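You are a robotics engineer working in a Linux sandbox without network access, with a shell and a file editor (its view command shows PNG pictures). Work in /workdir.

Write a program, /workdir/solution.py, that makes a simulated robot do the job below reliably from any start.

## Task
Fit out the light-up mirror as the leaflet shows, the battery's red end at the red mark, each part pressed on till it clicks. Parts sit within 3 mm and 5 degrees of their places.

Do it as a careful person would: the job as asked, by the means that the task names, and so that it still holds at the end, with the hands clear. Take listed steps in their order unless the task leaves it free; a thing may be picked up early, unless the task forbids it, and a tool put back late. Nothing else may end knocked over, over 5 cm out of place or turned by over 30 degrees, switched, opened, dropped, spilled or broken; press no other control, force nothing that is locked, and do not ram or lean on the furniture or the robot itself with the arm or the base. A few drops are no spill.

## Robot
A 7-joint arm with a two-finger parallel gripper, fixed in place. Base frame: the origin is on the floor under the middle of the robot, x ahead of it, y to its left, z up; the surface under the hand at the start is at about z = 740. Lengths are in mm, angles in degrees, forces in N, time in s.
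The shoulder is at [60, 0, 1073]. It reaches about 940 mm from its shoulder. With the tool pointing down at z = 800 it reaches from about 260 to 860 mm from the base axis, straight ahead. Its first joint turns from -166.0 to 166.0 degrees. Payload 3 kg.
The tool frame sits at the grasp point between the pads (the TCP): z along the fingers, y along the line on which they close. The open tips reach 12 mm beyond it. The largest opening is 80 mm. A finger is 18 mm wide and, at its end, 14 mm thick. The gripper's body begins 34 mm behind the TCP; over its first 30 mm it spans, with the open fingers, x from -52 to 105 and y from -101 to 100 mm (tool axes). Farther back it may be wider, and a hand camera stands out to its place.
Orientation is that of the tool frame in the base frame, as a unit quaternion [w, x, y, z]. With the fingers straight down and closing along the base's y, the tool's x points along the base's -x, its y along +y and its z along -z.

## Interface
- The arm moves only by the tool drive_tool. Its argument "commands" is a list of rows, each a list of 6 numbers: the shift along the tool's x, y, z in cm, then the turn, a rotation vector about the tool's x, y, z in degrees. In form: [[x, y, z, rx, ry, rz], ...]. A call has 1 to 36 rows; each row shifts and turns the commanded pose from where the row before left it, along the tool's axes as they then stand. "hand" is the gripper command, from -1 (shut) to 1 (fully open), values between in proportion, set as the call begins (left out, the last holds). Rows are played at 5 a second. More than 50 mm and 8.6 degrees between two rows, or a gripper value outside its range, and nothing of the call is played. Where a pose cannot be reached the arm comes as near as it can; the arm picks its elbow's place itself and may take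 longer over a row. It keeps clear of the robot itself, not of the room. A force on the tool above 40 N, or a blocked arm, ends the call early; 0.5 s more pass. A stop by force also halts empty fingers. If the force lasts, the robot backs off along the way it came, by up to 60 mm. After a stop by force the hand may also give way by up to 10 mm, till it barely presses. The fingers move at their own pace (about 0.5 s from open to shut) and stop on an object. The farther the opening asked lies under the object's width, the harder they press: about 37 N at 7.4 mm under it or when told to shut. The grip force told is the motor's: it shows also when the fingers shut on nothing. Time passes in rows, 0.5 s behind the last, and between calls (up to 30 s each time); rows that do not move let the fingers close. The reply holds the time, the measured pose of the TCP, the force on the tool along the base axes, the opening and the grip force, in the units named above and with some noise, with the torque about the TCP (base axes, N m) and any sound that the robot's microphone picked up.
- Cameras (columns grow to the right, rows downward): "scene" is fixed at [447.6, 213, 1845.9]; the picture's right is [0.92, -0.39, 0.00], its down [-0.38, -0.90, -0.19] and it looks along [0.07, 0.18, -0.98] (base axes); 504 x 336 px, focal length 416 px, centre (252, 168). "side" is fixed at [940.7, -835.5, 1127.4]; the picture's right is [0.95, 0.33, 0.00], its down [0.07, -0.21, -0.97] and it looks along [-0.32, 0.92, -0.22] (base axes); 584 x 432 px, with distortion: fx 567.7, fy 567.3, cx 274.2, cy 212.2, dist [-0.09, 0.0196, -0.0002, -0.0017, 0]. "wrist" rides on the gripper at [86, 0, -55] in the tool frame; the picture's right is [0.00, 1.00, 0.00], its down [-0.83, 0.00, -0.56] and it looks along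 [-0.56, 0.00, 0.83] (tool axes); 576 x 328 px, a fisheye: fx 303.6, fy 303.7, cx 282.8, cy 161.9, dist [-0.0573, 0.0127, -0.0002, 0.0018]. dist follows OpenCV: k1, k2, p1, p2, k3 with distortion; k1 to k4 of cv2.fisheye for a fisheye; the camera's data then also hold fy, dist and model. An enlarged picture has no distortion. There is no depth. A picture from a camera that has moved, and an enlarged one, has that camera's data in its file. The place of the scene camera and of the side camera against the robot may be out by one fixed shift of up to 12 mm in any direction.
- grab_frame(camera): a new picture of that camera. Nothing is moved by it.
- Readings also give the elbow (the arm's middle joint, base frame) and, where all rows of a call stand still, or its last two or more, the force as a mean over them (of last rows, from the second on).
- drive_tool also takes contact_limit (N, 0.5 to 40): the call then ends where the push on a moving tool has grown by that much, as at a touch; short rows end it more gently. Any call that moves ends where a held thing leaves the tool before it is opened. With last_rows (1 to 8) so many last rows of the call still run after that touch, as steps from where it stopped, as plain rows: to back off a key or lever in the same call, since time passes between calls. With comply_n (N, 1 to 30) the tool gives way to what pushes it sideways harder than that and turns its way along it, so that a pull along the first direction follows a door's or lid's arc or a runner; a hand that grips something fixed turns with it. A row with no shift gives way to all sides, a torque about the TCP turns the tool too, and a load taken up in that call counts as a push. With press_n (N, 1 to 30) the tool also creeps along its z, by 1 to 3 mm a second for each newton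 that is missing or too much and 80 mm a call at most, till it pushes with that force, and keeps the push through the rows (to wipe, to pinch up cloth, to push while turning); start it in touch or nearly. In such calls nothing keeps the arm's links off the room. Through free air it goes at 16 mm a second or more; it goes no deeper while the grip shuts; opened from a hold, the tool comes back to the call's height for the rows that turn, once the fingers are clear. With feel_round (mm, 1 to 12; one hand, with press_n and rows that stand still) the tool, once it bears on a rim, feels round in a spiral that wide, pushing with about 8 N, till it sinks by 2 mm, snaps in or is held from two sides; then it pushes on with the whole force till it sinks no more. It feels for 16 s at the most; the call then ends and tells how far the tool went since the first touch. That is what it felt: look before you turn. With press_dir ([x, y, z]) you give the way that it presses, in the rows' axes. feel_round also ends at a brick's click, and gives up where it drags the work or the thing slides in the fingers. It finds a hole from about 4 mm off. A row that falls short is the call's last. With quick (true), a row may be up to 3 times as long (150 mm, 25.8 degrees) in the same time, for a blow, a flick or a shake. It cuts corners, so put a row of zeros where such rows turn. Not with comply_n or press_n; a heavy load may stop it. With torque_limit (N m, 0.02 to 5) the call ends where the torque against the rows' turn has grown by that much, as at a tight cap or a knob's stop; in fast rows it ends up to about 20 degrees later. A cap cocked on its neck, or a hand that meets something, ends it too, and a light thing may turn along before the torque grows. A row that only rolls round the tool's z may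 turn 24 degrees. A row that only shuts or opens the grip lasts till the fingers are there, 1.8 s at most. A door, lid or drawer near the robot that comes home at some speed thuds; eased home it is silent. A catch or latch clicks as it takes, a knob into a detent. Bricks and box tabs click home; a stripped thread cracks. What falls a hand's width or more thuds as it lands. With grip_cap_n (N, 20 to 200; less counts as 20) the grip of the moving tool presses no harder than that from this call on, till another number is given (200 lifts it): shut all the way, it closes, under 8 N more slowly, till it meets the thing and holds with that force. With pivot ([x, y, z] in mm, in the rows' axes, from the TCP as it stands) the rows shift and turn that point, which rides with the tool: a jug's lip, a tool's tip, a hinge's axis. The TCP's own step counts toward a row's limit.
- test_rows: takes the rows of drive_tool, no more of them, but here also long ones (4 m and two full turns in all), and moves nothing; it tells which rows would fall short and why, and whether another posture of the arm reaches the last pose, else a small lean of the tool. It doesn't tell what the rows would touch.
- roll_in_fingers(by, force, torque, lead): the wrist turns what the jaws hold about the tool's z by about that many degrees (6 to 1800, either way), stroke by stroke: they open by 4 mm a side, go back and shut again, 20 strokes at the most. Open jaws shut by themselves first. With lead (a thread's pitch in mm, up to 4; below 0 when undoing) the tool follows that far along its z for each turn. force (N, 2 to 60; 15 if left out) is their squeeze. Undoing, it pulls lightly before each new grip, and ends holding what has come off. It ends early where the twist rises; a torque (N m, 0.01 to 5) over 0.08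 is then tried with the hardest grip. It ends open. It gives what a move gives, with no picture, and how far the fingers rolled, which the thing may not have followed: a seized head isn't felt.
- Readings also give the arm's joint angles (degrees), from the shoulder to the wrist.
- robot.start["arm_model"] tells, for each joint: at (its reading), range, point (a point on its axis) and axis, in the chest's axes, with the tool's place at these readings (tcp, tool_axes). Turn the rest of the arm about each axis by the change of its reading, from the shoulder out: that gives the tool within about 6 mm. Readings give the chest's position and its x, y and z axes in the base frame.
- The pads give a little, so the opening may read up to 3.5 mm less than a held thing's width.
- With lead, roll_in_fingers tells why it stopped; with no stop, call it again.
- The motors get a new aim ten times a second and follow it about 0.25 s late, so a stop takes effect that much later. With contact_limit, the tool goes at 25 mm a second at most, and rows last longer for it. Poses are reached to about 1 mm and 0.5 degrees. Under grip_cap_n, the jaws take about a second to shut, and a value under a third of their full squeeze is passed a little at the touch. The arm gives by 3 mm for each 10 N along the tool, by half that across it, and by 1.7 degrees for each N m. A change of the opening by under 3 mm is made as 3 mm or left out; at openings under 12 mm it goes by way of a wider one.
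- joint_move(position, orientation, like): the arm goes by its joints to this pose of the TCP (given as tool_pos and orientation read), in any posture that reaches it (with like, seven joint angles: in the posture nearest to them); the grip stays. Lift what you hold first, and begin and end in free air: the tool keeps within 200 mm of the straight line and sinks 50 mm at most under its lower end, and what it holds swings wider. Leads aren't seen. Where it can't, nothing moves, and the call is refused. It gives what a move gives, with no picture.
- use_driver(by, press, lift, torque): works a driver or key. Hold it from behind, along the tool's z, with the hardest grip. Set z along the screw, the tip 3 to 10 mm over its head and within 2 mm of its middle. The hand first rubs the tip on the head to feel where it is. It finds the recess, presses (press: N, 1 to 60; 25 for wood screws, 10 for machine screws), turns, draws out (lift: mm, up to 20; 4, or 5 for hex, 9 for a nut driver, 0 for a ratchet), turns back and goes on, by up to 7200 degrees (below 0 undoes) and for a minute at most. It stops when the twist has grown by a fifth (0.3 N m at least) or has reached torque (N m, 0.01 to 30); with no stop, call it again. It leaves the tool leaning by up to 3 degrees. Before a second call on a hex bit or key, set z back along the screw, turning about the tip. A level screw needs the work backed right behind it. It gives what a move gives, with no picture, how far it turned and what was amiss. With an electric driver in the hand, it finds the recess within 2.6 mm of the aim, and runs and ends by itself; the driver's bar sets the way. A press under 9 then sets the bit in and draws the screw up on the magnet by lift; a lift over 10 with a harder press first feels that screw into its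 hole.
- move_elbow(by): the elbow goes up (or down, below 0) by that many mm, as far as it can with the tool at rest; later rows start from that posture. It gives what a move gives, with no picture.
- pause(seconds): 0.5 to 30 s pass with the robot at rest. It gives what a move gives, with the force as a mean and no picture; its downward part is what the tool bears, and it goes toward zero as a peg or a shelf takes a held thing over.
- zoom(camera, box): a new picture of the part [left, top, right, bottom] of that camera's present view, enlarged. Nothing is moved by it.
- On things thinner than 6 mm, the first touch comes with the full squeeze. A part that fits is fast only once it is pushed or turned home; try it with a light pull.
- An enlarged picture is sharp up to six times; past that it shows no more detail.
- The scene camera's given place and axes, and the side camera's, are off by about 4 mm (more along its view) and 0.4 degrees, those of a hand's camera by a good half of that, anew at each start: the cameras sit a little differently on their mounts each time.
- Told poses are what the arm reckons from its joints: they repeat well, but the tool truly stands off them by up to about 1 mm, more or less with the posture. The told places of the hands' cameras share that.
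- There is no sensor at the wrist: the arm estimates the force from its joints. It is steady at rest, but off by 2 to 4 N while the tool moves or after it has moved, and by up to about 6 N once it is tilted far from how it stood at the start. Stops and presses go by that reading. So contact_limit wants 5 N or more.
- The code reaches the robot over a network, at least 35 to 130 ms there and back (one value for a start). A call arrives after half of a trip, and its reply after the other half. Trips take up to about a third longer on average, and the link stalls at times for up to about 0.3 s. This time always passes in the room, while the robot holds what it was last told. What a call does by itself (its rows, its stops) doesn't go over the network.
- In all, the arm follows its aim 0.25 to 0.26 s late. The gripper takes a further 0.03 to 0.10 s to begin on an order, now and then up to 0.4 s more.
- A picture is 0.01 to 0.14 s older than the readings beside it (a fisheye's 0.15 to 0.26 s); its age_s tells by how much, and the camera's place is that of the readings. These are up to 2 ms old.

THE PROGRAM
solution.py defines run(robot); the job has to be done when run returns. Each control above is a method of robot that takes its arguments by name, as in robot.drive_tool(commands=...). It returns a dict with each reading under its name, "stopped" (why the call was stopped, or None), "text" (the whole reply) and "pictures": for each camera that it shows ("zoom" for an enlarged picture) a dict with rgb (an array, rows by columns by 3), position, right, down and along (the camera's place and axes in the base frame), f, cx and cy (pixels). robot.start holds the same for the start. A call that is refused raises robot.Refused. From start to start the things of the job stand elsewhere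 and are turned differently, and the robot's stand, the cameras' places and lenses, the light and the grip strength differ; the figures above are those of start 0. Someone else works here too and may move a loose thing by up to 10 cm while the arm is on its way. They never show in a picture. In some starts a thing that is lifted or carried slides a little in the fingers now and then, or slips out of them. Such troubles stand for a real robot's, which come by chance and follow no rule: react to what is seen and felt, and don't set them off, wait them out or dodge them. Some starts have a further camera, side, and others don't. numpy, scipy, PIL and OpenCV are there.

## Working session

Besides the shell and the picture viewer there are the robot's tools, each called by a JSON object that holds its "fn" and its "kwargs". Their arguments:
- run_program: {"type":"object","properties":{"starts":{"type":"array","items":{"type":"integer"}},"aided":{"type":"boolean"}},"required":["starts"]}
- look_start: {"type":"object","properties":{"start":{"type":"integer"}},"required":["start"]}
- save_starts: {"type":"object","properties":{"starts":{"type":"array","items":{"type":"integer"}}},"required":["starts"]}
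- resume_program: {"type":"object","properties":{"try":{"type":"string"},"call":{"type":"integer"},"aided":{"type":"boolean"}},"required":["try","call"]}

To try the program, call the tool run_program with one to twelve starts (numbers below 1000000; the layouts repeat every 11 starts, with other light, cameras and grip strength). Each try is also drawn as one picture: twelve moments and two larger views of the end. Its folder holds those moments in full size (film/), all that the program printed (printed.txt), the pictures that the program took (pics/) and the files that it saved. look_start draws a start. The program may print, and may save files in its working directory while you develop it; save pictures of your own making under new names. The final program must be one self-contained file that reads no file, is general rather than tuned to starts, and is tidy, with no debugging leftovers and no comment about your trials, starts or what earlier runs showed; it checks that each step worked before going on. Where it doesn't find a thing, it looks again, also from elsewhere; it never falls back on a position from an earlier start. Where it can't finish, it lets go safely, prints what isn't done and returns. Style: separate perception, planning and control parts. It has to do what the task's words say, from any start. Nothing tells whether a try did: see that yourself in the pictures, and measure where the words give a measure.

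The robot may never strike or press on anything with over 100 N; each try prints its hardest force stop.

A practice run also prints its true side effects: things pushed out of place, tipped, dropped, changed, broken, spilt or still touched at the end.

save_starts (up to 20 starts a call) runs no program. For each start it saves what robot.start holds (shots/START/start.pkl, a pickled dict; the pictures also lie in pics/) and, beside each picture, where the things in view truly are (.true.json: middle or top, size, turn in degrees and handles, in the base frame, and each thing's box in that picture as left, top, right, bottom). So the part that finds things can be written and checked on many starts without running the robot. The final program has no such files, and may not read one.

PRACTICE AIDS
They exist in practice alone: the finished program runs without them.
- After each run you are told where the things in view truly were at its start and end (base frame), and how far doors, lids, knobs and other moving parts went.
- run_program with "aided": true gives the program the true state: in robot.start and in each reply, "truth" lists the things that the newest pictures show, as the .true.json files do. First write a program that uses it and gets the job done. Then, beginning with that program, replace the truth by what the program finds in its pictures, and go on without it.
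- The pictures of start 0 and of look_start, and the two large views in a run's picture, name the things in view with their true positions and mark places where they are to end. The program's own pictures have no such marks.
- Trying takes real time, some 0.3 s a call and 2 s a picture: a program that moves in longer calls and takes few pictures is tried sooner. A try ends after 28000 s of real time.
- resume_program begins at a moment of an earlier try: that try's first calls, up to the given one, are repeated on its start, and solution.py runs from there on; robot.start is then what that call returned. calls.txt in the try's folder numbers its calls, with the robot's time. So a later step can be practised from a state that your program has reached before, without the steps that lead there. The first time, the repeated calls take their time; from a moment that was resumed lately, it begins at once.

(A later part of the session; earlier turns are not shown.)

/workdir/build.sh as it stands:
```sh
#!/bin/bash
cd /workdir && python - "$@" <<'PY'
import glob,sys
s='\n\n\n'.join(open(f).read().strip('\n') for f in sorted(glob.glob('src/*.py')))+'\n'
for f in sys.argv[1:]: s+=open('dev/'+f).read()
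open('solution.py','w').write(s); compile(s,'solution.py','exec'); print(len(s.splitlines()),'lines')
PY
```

```bash
cd /workdir && cat src/10_geometry.py src/31_camera.py src/34_closeups.py | head -400
```

```text
"""Fits out the light-up mirror in the leaflet's order: lamps, globes, battery, cover, button, knob.

Sections: geometry, models of the things, perception, planning, control, and the job itself.
Lengths are in mm, angles in degrees (joint angles in radians), forces in N, poses are 4 x 4.
"""
from contextlib import suppress
from copy import copy
from dataclasses import dataclass, field, replace
from functools import cache

import cv2
import numpy as np
from scipy import ndimage, optimize
from scipy.spatial import ConvexHull, QhullError
from scipy.spatial.transform import Rotation, Slerp

# ======================================================================================
# Geometry
# ======================================================================================

X, Y, Z = np.eye(3)


def unit(v):
    v = np.asarray(v, float)
    return v / np.maximum(np.linalg.norm(v, axis=-1, keepdims=True), 1e-12)


def wrap(angle):
    return (angle + 180) % 360 - 180


def pose(axes=np.eye(3), origin=(0, 0, 0)):
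    T = np.eye(4)
    T[:3, :3], T[:3, 3] = axes, origin
    return T


def shift(*origin):
    return pose(origin=origin)


def turn(axis, angle):
    return pose(Rotation.from_rotvec(axis * np.radians(angle)).as_matrix())


def screw(x):
    """The pose of a shift x[:3] and a rotation vector x[3:]."""
    return pose(Rotation.from_rotvec(np.radians(x[3:])).as_matrix(), x[:3])


def flat(x, y, z, yaw=0.0):
    """A level pose."""
    c, s = np.cos(np.radians(yaw)), np.sin(np.radians(yaw))
    return np.array([[c, -s, 0, x], [s, c, 0, y], [0, 0, 1, z], [0, 0, 0, 1.0]])


def inverse(T):
    return pose(T[:3, :3].T, -T[:3, :3].T @ T[:3, 3])


def apply(T, points):
    return np.asarray(points, float) @ T[:3, :3].T + T[:3, 3]


def raised(T, height):
    return shift(0, 0, height) @ T


def bearing(v):
    return np.degrees(np.arctan2(v[..., 1], v[..., 0]))


def heading(angle):
    angle = np.radians(angle)
    return np.stack([np.cos(angle), np.sin(angle), 0 * angle], -1)


def angle_between(A, B):
    return np.degrees(np.arccos(np.clip((np.trace(A[:3, :3].T @ B[:3, :3]) - 1) / 2, -1, 1)))


def tool_pose(origin, yaw, pitch=0.0, roll=0.0):
    """Fingers down; the camera's side faces yaw, pitch lowers that side, roll lowers one finger."""
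    angles = np.stack(np.broadcast_arrays(yaw, pitch, roll + 180), -1)
    T = np.tile(np.eye(4), (*angles.shape[:-1], 1, 1))
    T[..., :3, :3], T[..., :3, 3] = Rotation.from_euler("ZYX", angles, degrees=True).as_matrix(), origin
    return T


def yaw_of(tool):
    return bearing(tool[..., :3, 0])


def pitch_of(tool):
    downward = np.linalg.norm(tool[..., 2, 1:3], axis=-1) * -np.sign(tool[..., 2, 2])
    return np.degrees(np.arctan2(-tool[..., 2, 0], downward))


def roll_of(tool):
    return np.degrees(np.arctan2(-tool[..., 2, 1], -tool[..., 2, 2]))


def lattice(*axes):
    """Every combination of the axes' values, one in each row."""
    return np.stack(np.meshgrid(*axes, indexing="ij"), -1).reshape(-1, len(axes))


def spaced(low, high, step):
    return np.linspace(low, high, int(np.ceil(abs(high - low) / step)) + 1)


# ======================================================================================
# Perception
# ======================================================================================


class Camera:
    """A picture with the place and the lens it was taken with."""

    def __init__(self, data):
        self.rgb = data["rgb"]
        axes = Rotation.from_matrix(np.array([data["right"], data["down"], data["along"]]).T)
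        self.pose = pose(axes.as_matrix(), data["position"])
        self.focal = np.array([data["f"], data.get("fy", data["f"])], float)
        self.centre = np.array([data["cx"], data["cy"]], float)
        self.fisheye = data["dist"] if data.get("model") == "fisheye" else None
        self._tone = None

    @property
    def eye(self):
        return self.pose[:3, 3]

    @property
    def size(self):
        return np.array(self.rgb.shape[1::-1])

    @property
    def tone(self):
        if self._tone is None:
            self._tone = cv2.GaussianBlur(self.rgb.astype(np.float32), (0, 0), 0.8)
        return self._tone

    def depth(self, points):
        return (points - self.eye) @ self.pose[:3, 2]

    def scale_at(self, points):
        """Pixels per mm."""
        return self.focal[0] / self.depth(points)

    def project(self, points):
        local = (np.asarray(points, float) - self.eye) @ self.pose[:3, :3]
        if self.fisheye is None:
            return local[..., :2] / np.maximum(local[..., 2:], 1) * self.focal + self.centre
        off_axis = np.arctan2(np.linalg.norm(local[..., :2], axis=-1), local[..., 2])
        bent = off_axis * np.polyval([*self.fisheye[::-1], 1], off_axis ** 2)
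        return unit(local[..., :2]) * bent[..., None] * self.focal + self.centre

    def hit(self, pixels, height):
        """Where the rays of pixels meet a level plane (pictures without distortion)."""
        xy = (np.asarray(pixels, float) - self.centre) / self.focal
        rays = xy @ self.pose[:3, :2].T + self.pose[:3, 2]
        return self.eye + rays * ((height - self.eye[2]) / np.minimum(rays[..., 2:], -1e-3))

    def shows(self, points, border=4):
        pixels = self.project(points)
        return ((pixels > border) & (pixels < self.size - border)).all(-1) & (self.depth(points) > 10)


def sample(image, pixels):
    """The image's values at pixel positions; pixel centres lie at halves."""
    where = (pixels.reshape(len(pixels), -1, 2) - 0.5).astype(np.float32)
    values = cv2.remap(image, where, None, cv2.INTER_LINEAR, borderMode=cv2.BORDER_REPLICATE)
    return values.reshape(pixels.shape[:-1] + image.shape[2:])


def stitch(whole, tiles, zoom):
    """One large picture from enlarged parts of a camera's view, matched in exposure."""
    large = copy(whole)
    large.focal, large.centre, large._tone = whole.focal * zoom, whole.centre * zoom, None
    size = np.rint(whole.size * zoom).astype(int)
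    large.rgb = cv2.resize(whole.rgb, tuple(size), interpolation=cv2.INTER_LINEAR)
    for tile in tiles:
        scale = large.focal / tile.focal
        offset = large.centre - 0.5 - (tile.centre - 0.5) * scale
        warp = np.c_[np.diag(scale), offset]
        pixels = lattice(*[np.linspace(4, n - 4, 40) for n in tile.size])
        there = sample(whole.tone, (pixels * scale + offset) / zoom)
        gain = np.median((there + 1) / (sample(tile.tone, pixels) + 1), axis=0)
        matched = (tile.rgb * gain).clip(0, 255).astype(np.uint8)
        cv2.warpAffine(matched, warp, tuple(size), large.rgb, cv2.INTER_LINEAR, cv2.BORDER_TRANSPARENT)
    return large


MARKED = 0.035   # the least marking of a face that has a label or a hollow
SURE = 0.58      # the least quality of a close look that bears a part out


def about(point, motion):
    """The motion, with its turns taken about the point."""
    return lambda x: shift(*point) @ motion(x) @ shift(*-point)


def red_end(camera, battery):
    """1 if the battery's red end is where its pose has it, -1 if it is at the other end, 0 if there is none."""
    ends = battery.middle + np.outer([22, -22], battery.pose[:3, 0]) + 10 * Z
    red, _, blue = sample(camera.tone, camera.project(ends[:, None] + lattice(*[[-2, 0, 2]] * 2, [0]))).mean(1).T
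    ahead, behind = np.log((red + 8) / (blue + 8))
    return np.sign(ahead - behind) * (abs(ahead - behind) > 0.4)


def facing(camera, part):
    """How squarely the part's top (above zero) or its underside (below) faces the camera."""
    return unit(camera.eye - part.middle) @ part.pose[:3, 2]


def marking(camera, part):
    """How strongly the top or the underside, whichever faces the camera, is marked."""
    xs, ys = (spaced(-far, far, 0.5) for far in part.kind.telltale[1:])
    face = lattice(xs, ys, [np.sign(facing(camera, part)) * part.kind.size[2] / 2]) + part.kind.middle
    tone = sample(camera.tone, camera.project(apply(part.pose, face))).mean(1).reshape(len(xs), -1)
    return np.percentile(ndimage.gaussian_gradient_magnitude(np.log(tone + 12), 1.5), 95)


def right_way_up(camera, part):
    """The part, turned over if the marks on the face that the camera sees say so."""
    side = facing(camera, part)
    if abs(side) < 0.35 or (marking(camera, part) > MARKED) == (side * part.kind.telltale[0] > 0):
        return part
    centre = shift(*part.kind.middle)
    return Thing(part.kind, part.pose @ centre @ turn(X, 180) @ inverse(centre))


def locate_rolled(camera, globe, blockers):
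    """Like locate for a globe whose dome is where it seems to be, but which has rolled its mouth upward."""
    def fit(start):
        def motion(x):
            return shift(*x[:2], 0) @ start @ screw([0, 0, 0, *x[2:], 0]) @ inverse(start)

        x, quality = fit_edges(camera, [(GLOBE.shape, start)], motion, [3, 3, 25, 20], blockers, rounds=4)
        axis, centre = (motion(x) @ start)[:3, 2:].T
        return Thing(GLOBE, flat(*centre, bearing(axis)) @ turn(Y, np.degrees(np.arccos(axis[2])))), quality

    spot = *camera.hit(camera.project(globe.pose[:3, 3]), globe.floor + GLOBE.rests[0][2, 3])[:2], globe.floor
    tried = [fit(flat(*spot, yaw) @ pose(rest[:3, :3], rest[2, 3] * Z))
             for rest in GLOBE.rests[2:] for yaw in range(0, 360, 45)]
    return likeliest(tried)


def locate_leaning(camera, part, blockers):
    """Like locate for a part that is propped up on something at one side."""
    def fit(axis):
        start = about(part.middle, screw)([0, 0, 0, *axis]) @ part.pose
        start = Thing(part.kind, raised(start, part.hull[:, 2].min() - apply(start, part.kind.shape.hull)[:, 2].min()))
        motion = about(start.middle, screw)
        x, quality = fit_edges(camera, [start.solid], motion, [7, 7, 4, 13, 13, 10], blockers, rounds=4)
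        return Thing(part.kind, motion(x) @ start.pose), quality

    return likeliest(map(fit, 20 * heading(yaw_of(part.pose) + np.arange(0, 360, 45))))


def examine(camera, part, blockers):
    """The part as a close picture shows it, however it lies, and how well the picture bears that out."""
    kind, tried = part.kind, [either_way(camera, part, 9, 25, blockers)]
    if tried[0][1] < (0.85 if kind is GLOBE else 0.7):
        for rest in kind.rests[:2]:
            for yaw in [0] if Thing(kind, rest).stands_round else range(0, 360 if kind.round else 180, 45):
                other = Thing(kind, flat(*part.middle[:2], part.floor, yaw) @ rest)
                other, quality = locate(camera, other, 12, 25, blockers)
                tried.append((other, quality - 0.03 - 0.04 * (other.rest == 1)))
    found, quality = likeliest(tried)
    if kind is GLOBE and quality < 0.9:
        rolled = locate_rolled(camera, found, blockers)
        found, quality = likeliest([(found, quality), rolled]) if rolled[0].rest > 1 else (found, quality)
    if quality < 0.7 and not kind.round:
        leaning, better = likeliest(locate_leaning(camera, start, blockers) for start in (part, found))
        found, quality = likeliest([(found, quality), (leaning, better - 0.2)])
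    if kind is BATTERY:
        end = red_end(camera, found)
        found, quality = reversed_part(found) if end < 0 else found, quality * abs(end)
    return right_way_up(camera, found) if kind.telltale else found, quality


def track_frame(camera, layout, near, blockers):
    """The frame's pose as seen from close by, most exact near a point, and the fit's quality."""
    motion = about(near, lambda x: flat(*x))
    solids, starts = solids_of(layout.frame, layout.on_frame()), lattice([-4, 0, 4], [-4, 0, 4], [0], [-1.2, 0, 1.2])
    x, quality = track(camera, solids, motion, [0.8, 0.8, 0.35, 0.2], starts, blockers)
    return motion(x) @ layout.frame.pose, quality


def track_held(camera, part, tool, gap):
    """Where a part sits between the pads, along which it can slide and turn, and the fit's quality."""
    centre, blockers = tool @ shift(0, 0, PAD_CENTRE), [apply(tool, finger) for finger in fingers(gap)]
    offset = apply(inverse(centre), part.middle)

    def motion(x):
        return centre @ shift(*offset) @ screw([*x[:3], 0, x[3], 0]) @ shift(*-offset) @ inverse(centre)

    slides = lattice(spaced(-7, 7, 3.6), [0], spaced(-7, 7, 3.6), spaced(-27, 27, 9))
    turns = [[*apply(turn(Y, angle), offset) - offset, angle] for angle in spaced(-99, 99, 9)]
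    x, quality = track(camera, [part.solid], motion, [0.6, 0.4, 0.6, 1.5], [*slides, *turns], blockers)
    return motion(x) @ part.pose, quality


def seat_offset(camera, part, blockers):
    """How a part stands off its seat, into which it may be only partly sunk, and the fit's quality."""
    play = part.kind.entry / 2
    x, quality = track(camera, [(part.kind.head, part.pose)], lambda x: shift(*x + play * Z), [0.6, 0.6, 1.5],
                       lattice([0], [0], spaced(-play, play, 9)), blockers)
    return x + play * Z, quality


def bay_agrees(camera, kind, frame):
    """Whether the battery's red end shows as it should with a part of the kind in place; outlines can't tell."""
    shows = red_end(camera, Thing(BATTERY, frame @ shift(*BATTERY.seats[0]))) > 0
    return {BATTERY: shows, COVER: not shows}.get(kind, True)


def frame_marks(camera, frame, blockers):
    """Points of the frame, in its own axes, the pixels at which a picture shows them, and the fit's quality."""
    def fit(height):
        rough, _ = locate(camera, Thing(FRAME, raised(frame.pose, height)), 25, 4, blockers, rounds=4)
        motion = about(rough.middle, screw)
        x, quality = fit_edges(camera, solids_of(rough), motion, [2, 2, 4, 0.7, 0.7, 0.5], blockers, rounds=2)
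        return Thing(FRAME, motion(x) @ rough.pose), quality

    seen, quality = fit(0)
    if quality < 0.85:
        seen, quality = likeliest([(seen, quality), *map(fit, (-10, -5, 5, 10))])
    points = visible_edges(camera, solids_of(seen), blockers)[0][::12]
    return apply(inverse(seen.pose), points), camera.project(points), quality


def solve_mounting(sightings, frame, mount):
    """The error in the hand camera's told place, the frame, and the worst picture's misfit in pixels.

    Each sighting holds the tool's pose, the camera, and the frame's marks with their pixels.
    """
    def unpack(x):
        return mount @ screw(x[:6]) @ inverse(mount), sliding(frame)(x[6:]) @ frame.pose

    def misses(x):
        error, T = unpack(x)
        return [camera.project(apply(tool @ inverse(error) @ inverse(tool) @ T, points)) - pixels
                for tool, camera, points, pixels in sightings]

    def residuals(x):
        return np.r_[np.concatenate([miss.ravel() / len(miss) ** 0.5 for miss in misses(x)]), x[:3] / 6, x[3:6]]

    x = optimize.least_squares(residuals, np.zeros(9)).x
    error, T = unpack(x)
    return error, Thing(FRAME, T), max(np.sqrt((miss ** 2).mean()) for miss in misses(x))


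def best_mounting(sightings, frame, mount):
    """Like solve_mounting, but leaves out a picture that disagrees with the others."""
    solution = solve_mounting(sightings, frame, mount)
    if solution[2] < 0.7 or len(sightings) < 4:
        return solution
    others = [[other for other in sightings if other is not sighting] for sighting in sightings]
    return min((solve_mounting(rest, frame, mount) for rest in others), key=lambda solution: solution[2])


def solve_scene(camera, frame, rough):
    """The change of the scene camera's pose that makes it see the frame where that truly is."""
    motion = about(rough.middle, lambda x: flat(*x))
    x, _ = fit_edges(camera, solids_of(rough), motion, [6, 6, 18, 1], rounds=4)
    return frame.pose @ inverse(motion(x) @ rough.pose)
```

```bash
cd /workdir && ./build.sh && python - <<'EOF'
import ast,re,collections
s=open('solution.py').read(); t=ast.parse(s)
words=collections.Counter(re.findall(r'[A-Za-z_]\w*',s))
defs=[]
for n in ast.walk(t):
    if isinstance(n,(ast.FunctionDef,ast.ClassDef)): defs.append(n.name)
    elif isinstance(n,ast.Name) and isinstance(n.ctx,ast.Store): defs.append(n.id)
    elif isinstance(n,ast.Attribute) and isinstance(n.ctx,ast.Store): defs.append(n.attr)
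    elif isinstance(n,ast.alias): defs.append(n.asname or n.name)
print('single use:',sorted({d for d in defs if words[d]<2}))
# unused arguments and locals
for f in ast.walk(t):
    if isinstance(f,ast.FunctionDef):
        loads={n.id for n in ast.walk(f) if isinstance(n,ast.Name) and isinstance(n.ctx,ast.Load)}
        stores={n.id for n in ast.walk(f) if isinstance(n,ast.Name) and isinstance(n.ctx,ast.Store)}|{a.arg for a in f.args.args}
        u=stores-loads-{'_','self'}
        if u: print(f.name,u)
print('long',[i for i,l in enumerate(s.splitlines(),1) if len(l)>120])
EOF
grep -n -i -E "truth|open\(|pickle|imwrite|debug|trial|start [0-9]|earlier run|TODO|print\(" solution.py; cat src/51_arm.py
```

```text
2078 lines
single use: ['__post_init__']
long []
1748:                print(f"{kind.name}: {setback}")
1926:                print(f"{kind.name}: {reason}")
2068:                print(f"Not done: {len(self.layout.empty_seats(kind))} x {kind.name}.")
2077:            print(f"Stopped: {reason}.")
# ======================================================================================
# Control
# ======================================================================================


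class Setback(Exception):
    """A step did not work; the job takes stock and tries again."""


class Refuted(Setback):
    """A part that was sighted is not there, or can't be taken."""


class Refusal(Setback):
    """The robot would not make a move."""


class DeadEnd(Exception):
    """The job can't be finished."""


SETBACKS = (Setback, ValueError, QhullError, cv2.error)   # the others come of pictures that make no sense
STILL = [0.0] * 6


def rows_along(poses, pace):
    """Even rows for drive_tool through the poses, each at most pace mm long."""
    poses = np.asarray(poses)
    rotations, places = Rotation.from_matrix(poses[:, :3, :3]), poses[:, :3, 3]
    turns = np.degrees((rotations[:-1].inv() * rotations[1:]).magnitude())
    effort = np.r_[0, np.cumsum(np.maximum(np.linalg.norm(np.diff(places, axis=0), axis=1) / pace, turns / 8) + 1e-6)]
    at = spaced(0, effort[-1], 1)
    rotations, places = Slerp(effort, rotations)(at), np.stack([np.interp(at, effort, line) for line in places.T], 1)
    back = rotations[:-1].inv()
    return np.c_[back.apply(np.diff(places, axis=0)) / 10, (back * rotations[1:]).as_rotvec(degrees=True)].tolist()


class Arm:
    """Moves the tool and the fingers, always from where they were last measured."""

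    def __init__(self, robot):
        self.robot, self.state = robot, robot.start
        self.clicks = 0

    @property
    def tool(self):
        w, x, y, z = self.state["orientation"]
        return pose(Rotation.from_quat([x, y, z, w]).as_matrix(), self.state["tool_pos"])

    @property
    def posture(self):
        return np.radians(self.state["joint angles"])

    @property
    def twisted(self):
        """Whether the upper arm has turned back to front."""
        return abs(self.state["joint angles"][2]) > 100

    @property
    def gap(self):
        return self.state["finger_gap"]

    @property
    def holding(self):
        return self.state["grip_force"] > 3 and self.gap > 3

    @property
    def load(self):
        """How hard the tool presses down."""
        return self.state["wrist_force"][2]

    def is_at(self, goal, distance, angle):
        return np.linalg.norm(self.tool[:3, 3] - goal[:3, 3]) < distance and angle_between(self.tool, goal) < angle

    def command(self, control, **arguments):
        """Calls one of the robot's controls; False if it was cut short, a setback if the part in the hand was lost."""
        laden = self.holding and "hand" not in arguments
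        try:
            self.state = control(**arguments)
        except self.robot.Refused as refusal:
            raise Refusal(f"a move was refused: {refusal}") from None
        self.clicks += "snap" in str(self.state.get("heard"))
        if laden and not self.holding:
            raise Setback("the part slipped out")
        return not self.state["stopped"]

    def drive(self, rows, **options):
        return all(self.command(self.robot.drive_tool, commands=rows[first:first + 36], **options)
                   for first in range(0, len(rows), 36))

    def raise_elbow(self, height):
        with suppress(Refusal):
            self.command(self.robot.move_elbow, by=float(height))

    def take_posture(self, tool, posture):
        x, y, z, w = Rotation.from_matrix(tool[:3, :3]).as_quat().tolist()
        self.command(self.robot.joint_move, position=tool[:3, 3].tolist(), orientation=[w, x, y, z],
                     like=np.degrees(posture).tolist())

    def travel(self, *legs, pace):
        """Along each leg's poses, with a halt between legs so that no corner is cut."""
        legs = [rows_along(leg, pace) for leg in legs]
        rows = [row for leg in legs if np.abs(leg).sum() > 0.02 for row in leg + [STILL]]
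        if not self.drive(rows + [STILL] * 2):
            raise Setback(f"a move ended early: {self.state['stopped']}")

    def settle(self, goal):
        """A short straight move, repeated until the tool stands at the goal."""
        for _ in range(3):
            if not self.is_at(goal, 0.4, 0.4):
                self.travel([self.tool, goal], pace=15)

    def rise(self, height):
        return self.drive(rows_along([self.tool, raised(self.tool, height)], 15))

    def lower(self, goal, limit, pace):
        """Towards the goal until the push has grown by the limit; returns the height left."""
        self.drive(rows_along([self.tool, goal], pace), contact_limit=limit)
        return self.tool[2, 3] - goal[2, 3]

    def push(self, limit, pace):
        """Straight down until the push reaches the limit, far enough for the arm's give to build it up."""
        self.lower(raised(self.tool, -7 - 0.35 * limit), max(7.0, limit - max(0.0, self.load - 3)), pace)

    def rub(self, limit):
        """Down in small circles, so that a part caught on the rim of its seat slips in."""
        f = np.linspace(0, 1, 33)[:, None]
        steps = 1.5 * np.minimum(1, 8 * np.minimum(f, 1 - f)) * heading(810 * f[:, 0]) - (4 * f ** 0.5 + f) * Z
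        self.drive(rows_along([shift(*step) @ self.tool for step in steps], 1), contact_limit=limit)

    def set_gap(self, gap):
        self.drive([STILL] * 3, hand=float(np.clip(gap / 40 - 1, -1, 1)))

    def closed_on(self, grasp):
        return grasp.width - 4 < self.gap < grasp.span + 1.5


class Eyes:
    """Takes pictures and puts right the errors in the cameras' told places."""

    def __init__(self, robot, arm):
        self.robot, self.arm = robot, arm
        self.scene, self.lens = (Camera(robot.start["pictures"][name]) for name in ("scene", "wrist"))
        self.mount = inverse(arm.tool) @ self.lens.pose
        self.scene_error = self.wrist_error = np.eye(4)

    def zoom(self, name, corner, size):
        box = [float(edge) for edge in (*corner, *(corner + size))]
        return Camera(self.robot.zoom(camera=name, box=box)["pictures"]["zoom"])

    def overview(self):
        """The scene camera's whole view, and the same three times as large."""
        whole = Camera(self.robot.grab_frame(camera="scene")["pictures"]["scene"])
        size = np.floor(whole.size / 2.9)
        tiles = [self.zoom("scene", step * (whole.size - size), size) for step in lattice(*[[0, 0.5, 1]] * 2)]
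        large = stitch(whole, tiles, 3)
        whole.pose = large.pose = self.scene_error @ whole.pose
        return whole, large

    def close_up(self, target, field):
        """A picture by the hand's camera that spans about so many mm at the target."""
        tool, lens = self.arm.tool, self.lens
        lens.pose = tool @ self.mount
        side = int(min(field * lens.focal[0] / np.linalg.norm(target - lens.eye), lens.size.min()))
        camera = self.zoom("wrist", np.clip(lens.project(target) - side / 2, 0, lens.size - side), side)
        camera.pose = tool @ self.wrist_error @ inverse(tool) @ camera.pose
        return camera

    def finger_blockers(self):
        return [apply(self.arm.tool, finger) for finger in fingers(self.arm.gap)]
```

```bash
cd /workdir && cat src/42_planner.py; sed -n 200,310p src/20_models.py
```

```text
RELEASE = 7         # how much wider than a part the fingers open to let it go
EASY_RADIUS = 520   # how far from the shoulder the hand turns most freely


class Terrain:
    """The height of whatever stands on the table, on a grid."""

    CELL = 2.0

    def __init__(self, layout, without=None):
        things = [layout.rack, layout.leaflet, *layout.loose, *(layout.seated(*entry) for entry in layout.fitted)]
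        if layout.leaflet:
            ridge = shift(*apply(layout.leaflet.pose, Y * LEAFLET.size[1] / 2))
            things.append(Thing(LEAFLET, ridge @ turn(Z, 180) @ inverse(ridge) @ layout.leaflet.pose))
        frame = [layout.frame.solid, *((shape, layout.frame.pose @ T) for shape, T in FITTINGS)] if layout.frame else []
        points = np.vstack([layout.table[:1], layout.clutter, *(apply(T, shape.points) for shape, T in frame), *(
            apply(thing.pose, thing.kind.shape.points) + 2 * Z for thing in things if thing and thing is not without)])
        self.corner = points[:, :2].min(0) - 80
        self.count = ((np.ptp(points[:, :2], axis=0) + 160) / self.CELL).astype(int)
        heights = np.full(self.count, TABLE_TOP, np.float32)
        np.maximum.at(heights, self.cells(points), points[:, 2].astype(np.float32))
        self.maps = {0: heights}

    def cells(self, points):
        cells = ((points[..., :2] - self.corner) / self.CELL).astype(int).clip(0, self.count - 1)
        return cells[..., 0], cells[..., 1]

    def under(self, points, margin):
        """The greatest height within the margin of each point."""
        if margin not in self.maps:
            reach = int(margin / self.CELL)
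            form = cv2.MORPH_ELLIPSE if 1 < reach < 10 else cv2.MORPH_RECT
            self.maps[margin] = cv2.dilate(self.maps[0], cv2.getStructuringElement(form, (2 * reach + 1,) * 2))
        return self.maps[margin][self.cells(points)]

    def clearance(self, poses, cloud, margin, floor=TABLE_TOP):
        """How far the cloud could sink at each pose before it touches anything."""
        gaps = []
        for batch in np.array_split(poses, len(poses) // 100 + 1):
            points = cloud @ batch[:, :3, :3].transpose(0, 2, 1) + batch[:, None, :3, 3]
            gaps.append((points[..., 2] - np.maximum(self.under(points, margin), floor)).min(1))
        return np.concatenate(gaps)


@dataclass(eq=False)
class Grasp:
    hold: np.ndarray   # the tool's pose in the part's axes
    width: float       # the part's width once it sits squarely between the pads
    span: float        # its extent between the fingers as they come down
    cost: float


@dataclass(eq=False)
class Move:
    """Taking a part and either fitting it or, with no seat, laying it down for a better grasp."""
    cost: float
    part: Thing
    grasp: Grasp
    gap: float
    pick: np.ndarray
    put: np.ndarray = None
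    seat: tuple = None


def off_the_floor(tool, gap):
    """The pose, raised just enough for the hand to clear z = 0."""
    return raised(tool, max(0.0, 1.2 - apply(tool, hand(gap))[:, 2].min()))


def squared(hold, planned):
    """A hold once the pads have centred the part and turned it flat against themselves."""
    offset = inverse(planned) @ hold
    return planned @ screw([offset[0, 3], 0, offset[2, 3], 0, np.degrees(np.arcsin(offset[0, 2])), 0])


def grasps(kind, rest, height, yaw_step=90, rolls=(0,), offsets=(0,), backs=(0,)):
    """Grasps at a height on the part's z, or end to end at its middle, for one way of lying.

    A pad that faces a globe's mouth can wedge in it, so such grasps are set lower and left till last.
    """
    lying, found = kind.rests[rest], []
    yaws = range(0, 360, 180 if Thing(kind, lying).stands_round else yaw_step)
    pitches = 0, -15, 15, -30, 30, -42, -50 if kind is LAMP else -54
    for yaw, pitch, roll, offset, back in lattice(yaws, pitches, rolls, offsets, backs):
        closing = np.abs(heading(yaw + 90) @ lying[:3, :3])
        endwise = closing[2] > 0.7
        on_mouth = endwise and kind is GLOBE
        tool = tool_pose(apply(lying, kind.middle if endwise else Z * height) - 4.5 * on_mouth * Z, yaw, pitch, roll)
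        tool = shift(*-back * heading(yaw)) @ tool @ shift(offset, 0, -PAD_CENTRE)
        width, points = kind.size[closing > 0.4].min(), apply(inverse(tool) @ lying, kind.shape.points[::3])
        span = max(width, 2 * np.abs(points[np.abs(points[:, 0]) < 11, 1]).max(initial=0))
        cost = abs(pitch) / (5 if kind in (BUTTON, KNOB) else 40) + abs(roll) / 4 + abs(offset) / 3 + back / 2
        cost += 12 * (1 - closing.max()) + 2 * endwise + 0.6 * (closing[0] > 0.7) + 30 * on_mouth * (closing[2] - 0.65)
        if span < 72:
            found.append(Grasp(inverse(lying) @ off_the_floor(tool, span + 7), width, round(span), cost))
    return found


@cache
def fitting_grasps(kind, rest):
    """The grasps that leave the hand upright enough to press the part on."""
    return [grasp for grasp in grasps(kind, rest, kind.grip)
            if abs(grasp.hold[2, 1]) < 0.05 and -31 < pitch_of(grasp.hold) < 41]


def tip_grasps(kind, rest):
    """Grasps with the very tips on one side of a part, where it tapers little: for one far off or hemmed in."""
    found = []
    for grasp in grasps(kind, rest, kind.waist, 15, backs=range(8, 37, 4)):
        x, y, z = apply(inverse(grasp.hold), kind.shape.points).T
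        outer, inner = (y[(np.abs(x) < 9 - rim) & (z < 12 - rim)] for rim in (0, 2))
        if (inner > 3).any() and (inner < -3).any() and np.ptp(outer) - np.ptp(inner) < 2:
            found.append(replace(grasp, width=min(grasp.width, np.ptp(inner))))
    return found


@cache
def carrying_grasps(kind, rest, tier):
    """Grasps for moving a part elsewhere: square ones, skewed ones, also rolled and off-centre, or by the tips."""
    if tier == 3:
        return tip_grasps(kind, rest)
    return grasps(kind, rest, kind.waist, *[(), (15,), (15, (0, -12, 12), (0, -4, 4))][tier])


def layings(kind, grasp):
    """The ways of lying in which a part so held can be put down, each with the tool's pose for it."""
    tools = [(rest, lying @ turn(Z, spin) @ grasp.hold)
             for rest, lying in enumerate(kind.rests) for spin in ((0, 180) if kind.round else (0,))]
    return [(rest, tool) for rest, tool in tools if abs(tool[2, 1]) < 0.3 and -56 < pitch_of(tool) < 41]


@cache
def righting_grasps(kind, rest):
    """The grasps with which a part can be put down nearer to upright than it lay."""
    return [grasp for grasp in carrying_grasps(kind, rest, 0)
            if any(kind.rests[other][2, 2] > kind.rests[rest][2, 2] + 0.5 for other, _ in layings(kind, grasp))]


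def by_way_of(middle, ends, share):
    """A value that goes from one end to the other, and keeps to the middle one for half of the way."""
    return np.interp(share, [0, 0.25, 0.75, 1], [ends[0], middle, middle, ends[1]])


class Planner:
    """Chooses grasps, seats and routes that keep the hand clear and the arm at ease."""

    def __init__(self, kinematics, layout):
        self.kinematics, self.layout = kinematics, layout
        self.failed = []   # tool poses that the arm failed to get to

    def rate(self, poses, gap, terrain):
        """The cost of having the tool at each pose; infinite where it can't be."""
        poses = np.asarray(poses)
        cost = np.full(len(poses), np.inf)
        free = terrain.clearance(poses, hand(gap), 2) > 0.3
        if not free.any():
            return cost
        poses, tips = poses[free], np.vstack(fingers(gap))
        q, strain = self.kinematics.solve(poses)
        cost[free] = strain + self.arm_risk(q, terrain)
        for tool in self.failed:
            cost[free] += 4 * (np.linalg.norm(poses[:, :2, 3] - tool[:2, 3], axis=1) < 50) * (
                np.linalg.norm(poses[:, :3, :3] - tool[:3, :3], axis=(1, 2)) < 0.3)
        for margin, weight in ((4, 1.5), (8, 0.7), (16, 0.3)):
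            cost[free] += weight * (terrain.clearance(poses, tips, margin) < 0.3)
            cost[free] += 2 * weight * (1 - terrain.clearance(poses, GRIPPER_BODY, margin) / 5).clip(0, 1)
        return cost

    def arm_risk(self, q, terrain):
        """Infinite where the arm would come down on something, or near the robot's stand or a wall."""
        centres, radii = self.kinematics.spheres(q)
        low = (centres[..., 2] - radii < terrain.under(centres, 60))[:, 1:-1].any(1)
        near = (self.kinematics.radius(centres) - radii)[:, 4:-1].min(1)
        out = (self.layout.overhang(centres) + radii).max(1)
        risk = 3 * (1 - (near - 140) / 60).clip(0, 1) + (out - 100).clip(0) / 10
        return np.where(low | (near < 140) | (out > 150), np.inf, risk)

    def picks(self, part, choices, terrain):
        """The moves that take the part where it lies by one of the grasps, the best first."""
        spins, moves = part.kind.spins if part.stands_round else [0], []
        for span in {grasp.span for grasp in choices}:
            group = [grasp for grasp in choices if grasp.span == span]
            poses = np.array([[part.pose @ turn(Z, spin) @ grasp.hold for spin in spins] for grasp in group])
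            for spare, penalty in ((13, 0), (6, 0.8)):
                costs = self.rate(poses.reshape(-1, 4, 4), span + spare, terrain).reshape(len(group), -1) + penalty
                moves += [Move(grasp.cost + row.min(), part, grasp, span + spare, tools[row.argmin()])
                          for grasp, row, tools in zip(group, costs, poses) if row.min() < np.inf]
        return sorted(moves, key=lambda move: move.cost)

    def seating(self, kind, seat, grasp, terrain):
        """The cost and the tool's pose of the best way to fit a part held by this grasp."""
        poses = [self.layout.seated(kind, seat).pose @ turn(Z, spin) @ grasp.hold for spin in kind.spins]
        costs = self.rate(poses, grasp.width + RELEASE, terrain)
        return costs.min(), poses[costs.argmin()]

    def next_seat(self, kind):
        """The empty seat that is the hardest to get at, so that other parts don't block it."""
        terrain = Terrain(self.layout)
        costs = {seat: min(self.seating(kind, seat, grasp, terrain)[0] for grasp in fitting_grasps(kind, 0))
                 for seat in self.layout.empty_seats(kind)}
        return max(costs, key=lambda seat: costs[seat] if costs[seat] < np.inf else -1)

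    def next_move(self, parts, seat):
        """A move towards filling the seat, with the part nearest to the frame that is easy to take."""
        kind, moves = parts[0].kind, []
        for part in sorted(parts, key=lambda part: np.linalg.norm(part.middle - self.layout.frame.middle)):
            terrain = Terrain(self.layout, part)
            seatings = [{grasp: self.seating(kind, seat, grasp, terrain) for grasp in fitting_grasps(kind, rest)}
                        for rest in range(len(kind.rests))]
            ease, options = min(cost for options in seatings for cost, _ in options.values()), seatings[part.rest]
            for move in self.picks(part, options, terrain):
                cost, put = options[move.grasp]
                moves.append(replace(move, cost=move.cost + cost, put=put, seat=seat))
            for tier, bearable in enumerate((4, 5, 8, 16)):
                if all(move.cost > ease + bearable for move in moves):
                    picks = self.picks(part, carrying_grasps(kind, part.rest, tier), terrain)[:8]
                    picks += self.picks(part, righting_grasps(kind, part.rest), terrain)[:4 * (tier == 1)]
                    moves += self.relayings(picks, seatings, terrain)
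            if any(move.cost < ease + 6 for move in moves):
                break
        return min((move for move in moves if move.cost < np.inf), key=lambda move: move.cost, default=None)

    def free_spots(self, terrain):
        """Bare places well inside the table and within easy reach, each turned in every way."""
        spots = lattice(*[np.arange(-900, 901, 50)] * 2, [TABLE_TOP])
        radius, inset = self.kinematics.radius(spots), self.layout.inset(spots)
        spots = spots[(radius > 330) & (radius < 720) & (inset > 90) & (terrain.under(spots, 44) == TABLE_TOP)]
        spots = spots[np.argsort(np.linalg.norm(spots - self.layout.frame.middle, axis=1))[:40]]
        return np.array([flat(*spot, yaw) for spot in spots for yaw in range(0, 360, 30)]).reshape(-1, 4, 4)

    def onward(self, kind, rest, options, spots, terrain):
        """The cost of going on with a part laid at each spot: of fitting it, or else of righting it further."""
        plans = [(cost + grasp.cost, grasp) for grasp, (cost, _) in options.items() if cost < np.inf]
        if not plans:
            tilt = 1 - kind.rests[rest][2, 2]
            plans = [(30 * tilt + grasp.cost / 10, grasp) for grasp in righting_grasps(kind, rest)]
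        return np.min([np.full(len(spots), np.inf), *(
            cost + self.rate(spots @ kind.rests[rest] @ grasp.hold, grasp.span + 13, terrain)
            for cost, grasp in sorted(plans, key=lambda plan: plan[0])[:2])], 0)

    def relayings(self, picks, seatings, terrain):
        """Moves that lay a part down where, and in such a way that, it can be taken for fitting."""
        spots, onward, moves = self.free_spots(terrain), {}, []
        for move in picks if len(spots) else ():
            kind = move.part.kind
            for rest, tool in layings(kind, move.grasp):
                if rest not in onward:
                    onward[rest] = self.onward(kind, rest, seatings[rest], spots, terrain)
                best = np.argsort(onward[rest])[:40]
                poses = spots[best] @ raised(off_the_floor(tool, move.gap), 0.3)
                costs = onward[rest][best] + self.rate(poses, move.gap, terrain) + 1 + (rest != move.part.rest)
                costs += np.linalg.norm(spots[best, :3, 3] - move.part.middle, axis=1) / 600
                moves.append(replace(move, cost=move.cost + costs.min(), put=poses[costs.argmin()]))
        return moves

    def travel_height(self, poses, cloud, terrain):
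        """The least height of the tool at which the cloud passes safely over everything."""
        floor = max([TABLE_TOP + GLOBE.size[1], *(self.layout.seated(*entry).hull[:, 2].max()
                                                   for entry in self.layout.fitted)])
        return poses[:, 2, 3] + 12 - terrain.clearance(poses, cloud, 24, floor)

    def aloft(self, tool, cloud):
        """The pose, raised if need be to a safe height."""
        return raised(tool, max(0, self.travel_height(tool[None], cloud, Terrain(self.layout))[0] - tool[2, 3]))

    def paths(self, start, goal):
        """Ways between two poses: straight or round the robot, turning either way and sooner or later."""
        f, ends = np.linspace(0, 1, 25), np.array([start, goal])
        places, yaws, pitches, rolls = ends[:, :3, 3], yaw_of(ends), pitch_of(ends), roll_of(ends)
        azimuths, radii = self.kinematics.azimuth(places), self.kinematics.radius(places)
        swings = [swing for swing in wrap(yaws[1] - yaws[0]) + np.array([0, -360, 360]) if abs(swing) < 420]
        early, late, paths = (2 * f).clip(0, 1), (2 * f - 1).clip(0, 1), []
        for moved, turned in ((f, f), (early, late), (late, early)):
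            straight = places[0] + np.outer(moved, places[1] - places[0])
            outward = heading(np.interp(moved, [0, 1], azimuths))
            curves = [np.c_[(self.kinematics.shoulder + radius[:, None] * outward)[:, :2], straight[:, 2]]
                      for radius in (np.interp(moved, [0, 1], radii), by_way_of(EASY_RADIUS, radii, f))]
            tilts = np.interp(turned, [0, 1], pitches), by_way_of(0, pitches, turned)
            paths += [tool_pose(line, yaws[0] + turned * swing, tilt, np.interp(turned, [0, 1], rolls))
                      for line in (straight, *curves) for swing in swings for tilt in tilts]
        return np.array(paths)

    def route(self, start, posture, goal, cloud, laden):
        """The poses of the best way across, at a safe height; None if the arm can follow none."""
        paths, terrain = self.paths(start, goal), Terrain(self.layout)
        for path in paths:
            path[:, 2, 3] = np.maximum(path[:, 2, 3], self.travel_height(path, cloud[::2], terrain).max())
        q, worst = np.tile(posture, (len(paths), 1)), np.zeros(len(paths))
        for step in range(paths.shape[1]):
            q, reached = self.kinematics.refine(paths[:, step], q, 8 if 0 < step < 20 else 16)
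            strain = np.where(reached, self.kinematics.strain(q), np.inf)
            worst = np.maximum(worst, strain + (self.arm_risk(q, terrain) if step else 0))
        length = np.linalg.norm(np.diff(paths[..., :3, :] * [300, 300, 300, 1], axis=1), axis=(2, 3)).sum(1)
        costs = 0.5 * worst + strain + length / 1000 + paths[:, :, 2, 3].max(1) / 200
        costs += laden * (1 - self.layout.inset(paths[:, :, :3, 3]).min(1) / 40).clip(0, 3)
        return paths[costs.argmin()] if costs.min() < np.inf else None

    def vantage(self, target, distance, mount, pitch, yaws, now):
        """The easiest pose, of those with these yaws, from which the hand's camera faces the target."""
        poses = []
        for yaw in yaws:
            tool = tool_pose(target, yaw, pitch)
            camera = tool @ mount
            poses.append(shift(*target - distance * camera[:3, 2] - camera[:3, 3]) @ tool)
        terrain, poses = Terrain(self.layout), np.array(poses)
        lifts = (self.travel_height(poses, hand(80), terrain) - poses[:, 2, 3]).clip(0)
        poses[:, 2, 3] += lifts
        costs = self.rate(poses, 80, terrain) + lifts / 30 + np.abs(wrap(yaws - yaw_of(now))) / 400
        return poses[costs.argmin()] if costs.min() < np.inf else None

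    def looking(self, pick):
        """A pose short of a grasp from which the hand's camera sees the part, as far back as is easy."""
        poses = [raised(pick @ shift(0, 0, -back), 15 + (45 - back) / 2) for back in (45, 22, 0)]
        return poses[np.argmin(self.kinematics.solve(poses)[1] + [0, 1.5, 3])]

    def poking(self, part):
        """The easiest pose that has the shut fingertips on top of the part."""
        top = np.r_[part.middle[:2], part.hull[:, 2].max() + FINGER[:, 2].max()]
        poses = [tool_pose(top, yaw) for yaw in range(0, 360, 15)]
        return poses[self.rate(poses, 0, Terrain(self.layout)).argmin()]

    def lookouts(self):
        """Places spread over the part of the table that the arm can reach, from side to side."""
        spots = lattice(*[np.arange(-880, 881, 220)] * 2, [TABLE_TOP])
        radius = self.kinematics.radius(spots)
        spots = spots[(radius > 250) & (radius < 860) & (self.layout.inset(spots) > -40)]
        return spots[np.argsort(self.kinematics.azimuth(spots))]

    def parking(self, eye, tool, avoid=None):
        """A pose beside the table at which the arm hides little of it, if need be away from another."""
        kinematics, table = self.kinematics, self.layout.table[::12]
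        table = table[kinematics.radius(table) < 900]
        azimuths, now = np.arange(-100.0, 101, 10), kinematics.azimuth(tool[:3, 3])
        poses = np.array([tool_pose([*(kinematics.shoulder + 400 * heading(a))[:2], 1020], a + 135) for a in azimuths])
        centres, radii = kinematics.spheres(kinematics.solve(poses)[0])
        off_ray = np.linalg.norm(np.cross((centres - eye)[:, :, None], unit(table - eye)), axis=-1)
        costs = (off_ray < radii[:, None] + 20).any(1).mean(1) + 2e-4 * np.abs(azimuths - now)
        if avoid is not None:
            costs += np.abs(azimuths - kinematics.azimuth(avoid[:3, 3])) < 70
        return poses[costs.argmin()]
    kind: Kind
    pose: np.ndarray

    @property
    def middle(self):
        return apply(self.pose, self.kind.middle)

    @property
    def solid(self):
        return self.kind.shape, self.pose

    @property
    def hull(self):
        return apply(self.pose, self.kind.shape.hull)

    @property
    def rest(self):
        """Which of its kind's ways of lying it is in."""
        axes = slice(2, 3) if self.kind.round else slice(0, 3)
        return int(np.argmin([np.linalg.norm((rest - self.pose)[2, axes]) for rest in self.kind.rests]))

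    @property
    def floor(self):
        """The height of the surface that it lies on."""
        return self.pose[2, 3] - self.kind.rests[self.rest][2, 3]

    @property
    def stands_round(self):
        return self.kind.round and abs(self.pose[2, 2]) > 0.97

    def settled(self, floor):
        """The thing as it comes to rest on a level floor."""
        lying = self.kind.rests[self.rest]
        rolls = self.kind.round and not self.stands_round
        ahead = self.pose[:3, 2] if rolls else (self.pose @ inverse(lying))[:3, 0]
        return Thing(self.kind, flat(*self.middle[:2], floor, bearing(ahead)) @ lying)


def overlap(part, other):
    return np.linalg.norm(part.middle - other.middle) < 0.42 * (part.kind.size.min() + other.kind.size.min())


@dataclass
class Layout:
    """What is known of the table and the things on it."""
    table: np.ndarray
    frame: Thing = None
    rack: Thing = None
    leaflet: Thing = None
    clutter: np.ndarray = field(default_factory=lambda: np.empty((0, 3)))
    loose: list = field(default_factory=list)
    fitted: list = field(default_factory=list)   # (kind, seat) of each part that has clicked home

    @property
    def platforms(self):
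        """The things on which a part can come to lie."""
        return [thing for thing in (self.frame, self.rack) if thing]

    def empty_seats(self, kind):
        return [seat for seat in kind.seats if (kind, seat) not in self.fitted]

    def lying(self, kind):
        return [part for part in self.loose if part.kind is kind]

    def forget(self, parts):
        """Drops the loose parts that were thought to lie where these do."""
        self.loose = [other for other in self.loose if not any(overlap(part, other) for part in parts)]

    def seated(self, kind, seat):
        return Thing(kind, self.frame.pose @ shift(*seat))

    def on_frame(self):
        """The fitted parts that show, as solids in the frame's axes."""
        return list({seat[:2]: (kind.head, shift(*seat)) for kind, seat in self.fitted}.values())

    def inset(self, points):
        """How far points lie inside the table's edge."""
        sides = ConvexHull(self.table[:, :2]).equations
        return -(points[..., :2] @ sides[:, :2].T + sides[:, 2]).max(-1)

    def overhang(self, points):
        """How far points lie beyond the table's ends or its far side, where there may be walls."""
        sides = ConvexHull(cv2.approxPolyDP(cv2.convexHull(np.float32(self.table[:, :2])), 25, True)[:, 0]).equations
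        outward = heading(bearing(sides[sides[:, 2].argmax()]) + np.array([90, 180, 270])).T
        return (points @ outward - (self.table @ outward).max(0)).max(-1)


PAD_CENTRE = 3.0   # along the tool's z
FINGER = Block((-9, 0, -34), (9, 14, 12), step=3.5).points
GRIPPER_BODY = np.vstack([
    Block((-20, -101, -50), (20, 101, -34), step=9).points,
    Block((-31, -101, -107), (31, 101, -50), step=14).points,
    Block((-52, -30, -84), (-20, 30, -46), step=8).points,
    Block((20, -15, -100), (100, 15, -72), step=10).points,
    apply(shift(86, 0, -57.6) @ turn(Y, -34), Block((-13, -13, -24), (13, 13, 0), step=6.5).points),
    Block((-44, -40, -160), (44, 40, -107), step=14).points,
    Block((-88, -25, -140), (88, 25, -112), step=12).points])


def fingers(gap):
    """Points on each of the two fingers, in the tool's axes."""
    x, y, z = FINGER.T
    return [np.c_[x, side * (gap / 2 + y * np.interp(z, [-24, 12], [26 / 14, 1])), z] for side in (-1, 1)]


def hand(gap):
    return np.vstack([*fingers(gap), GRIPPER_BODY])
```

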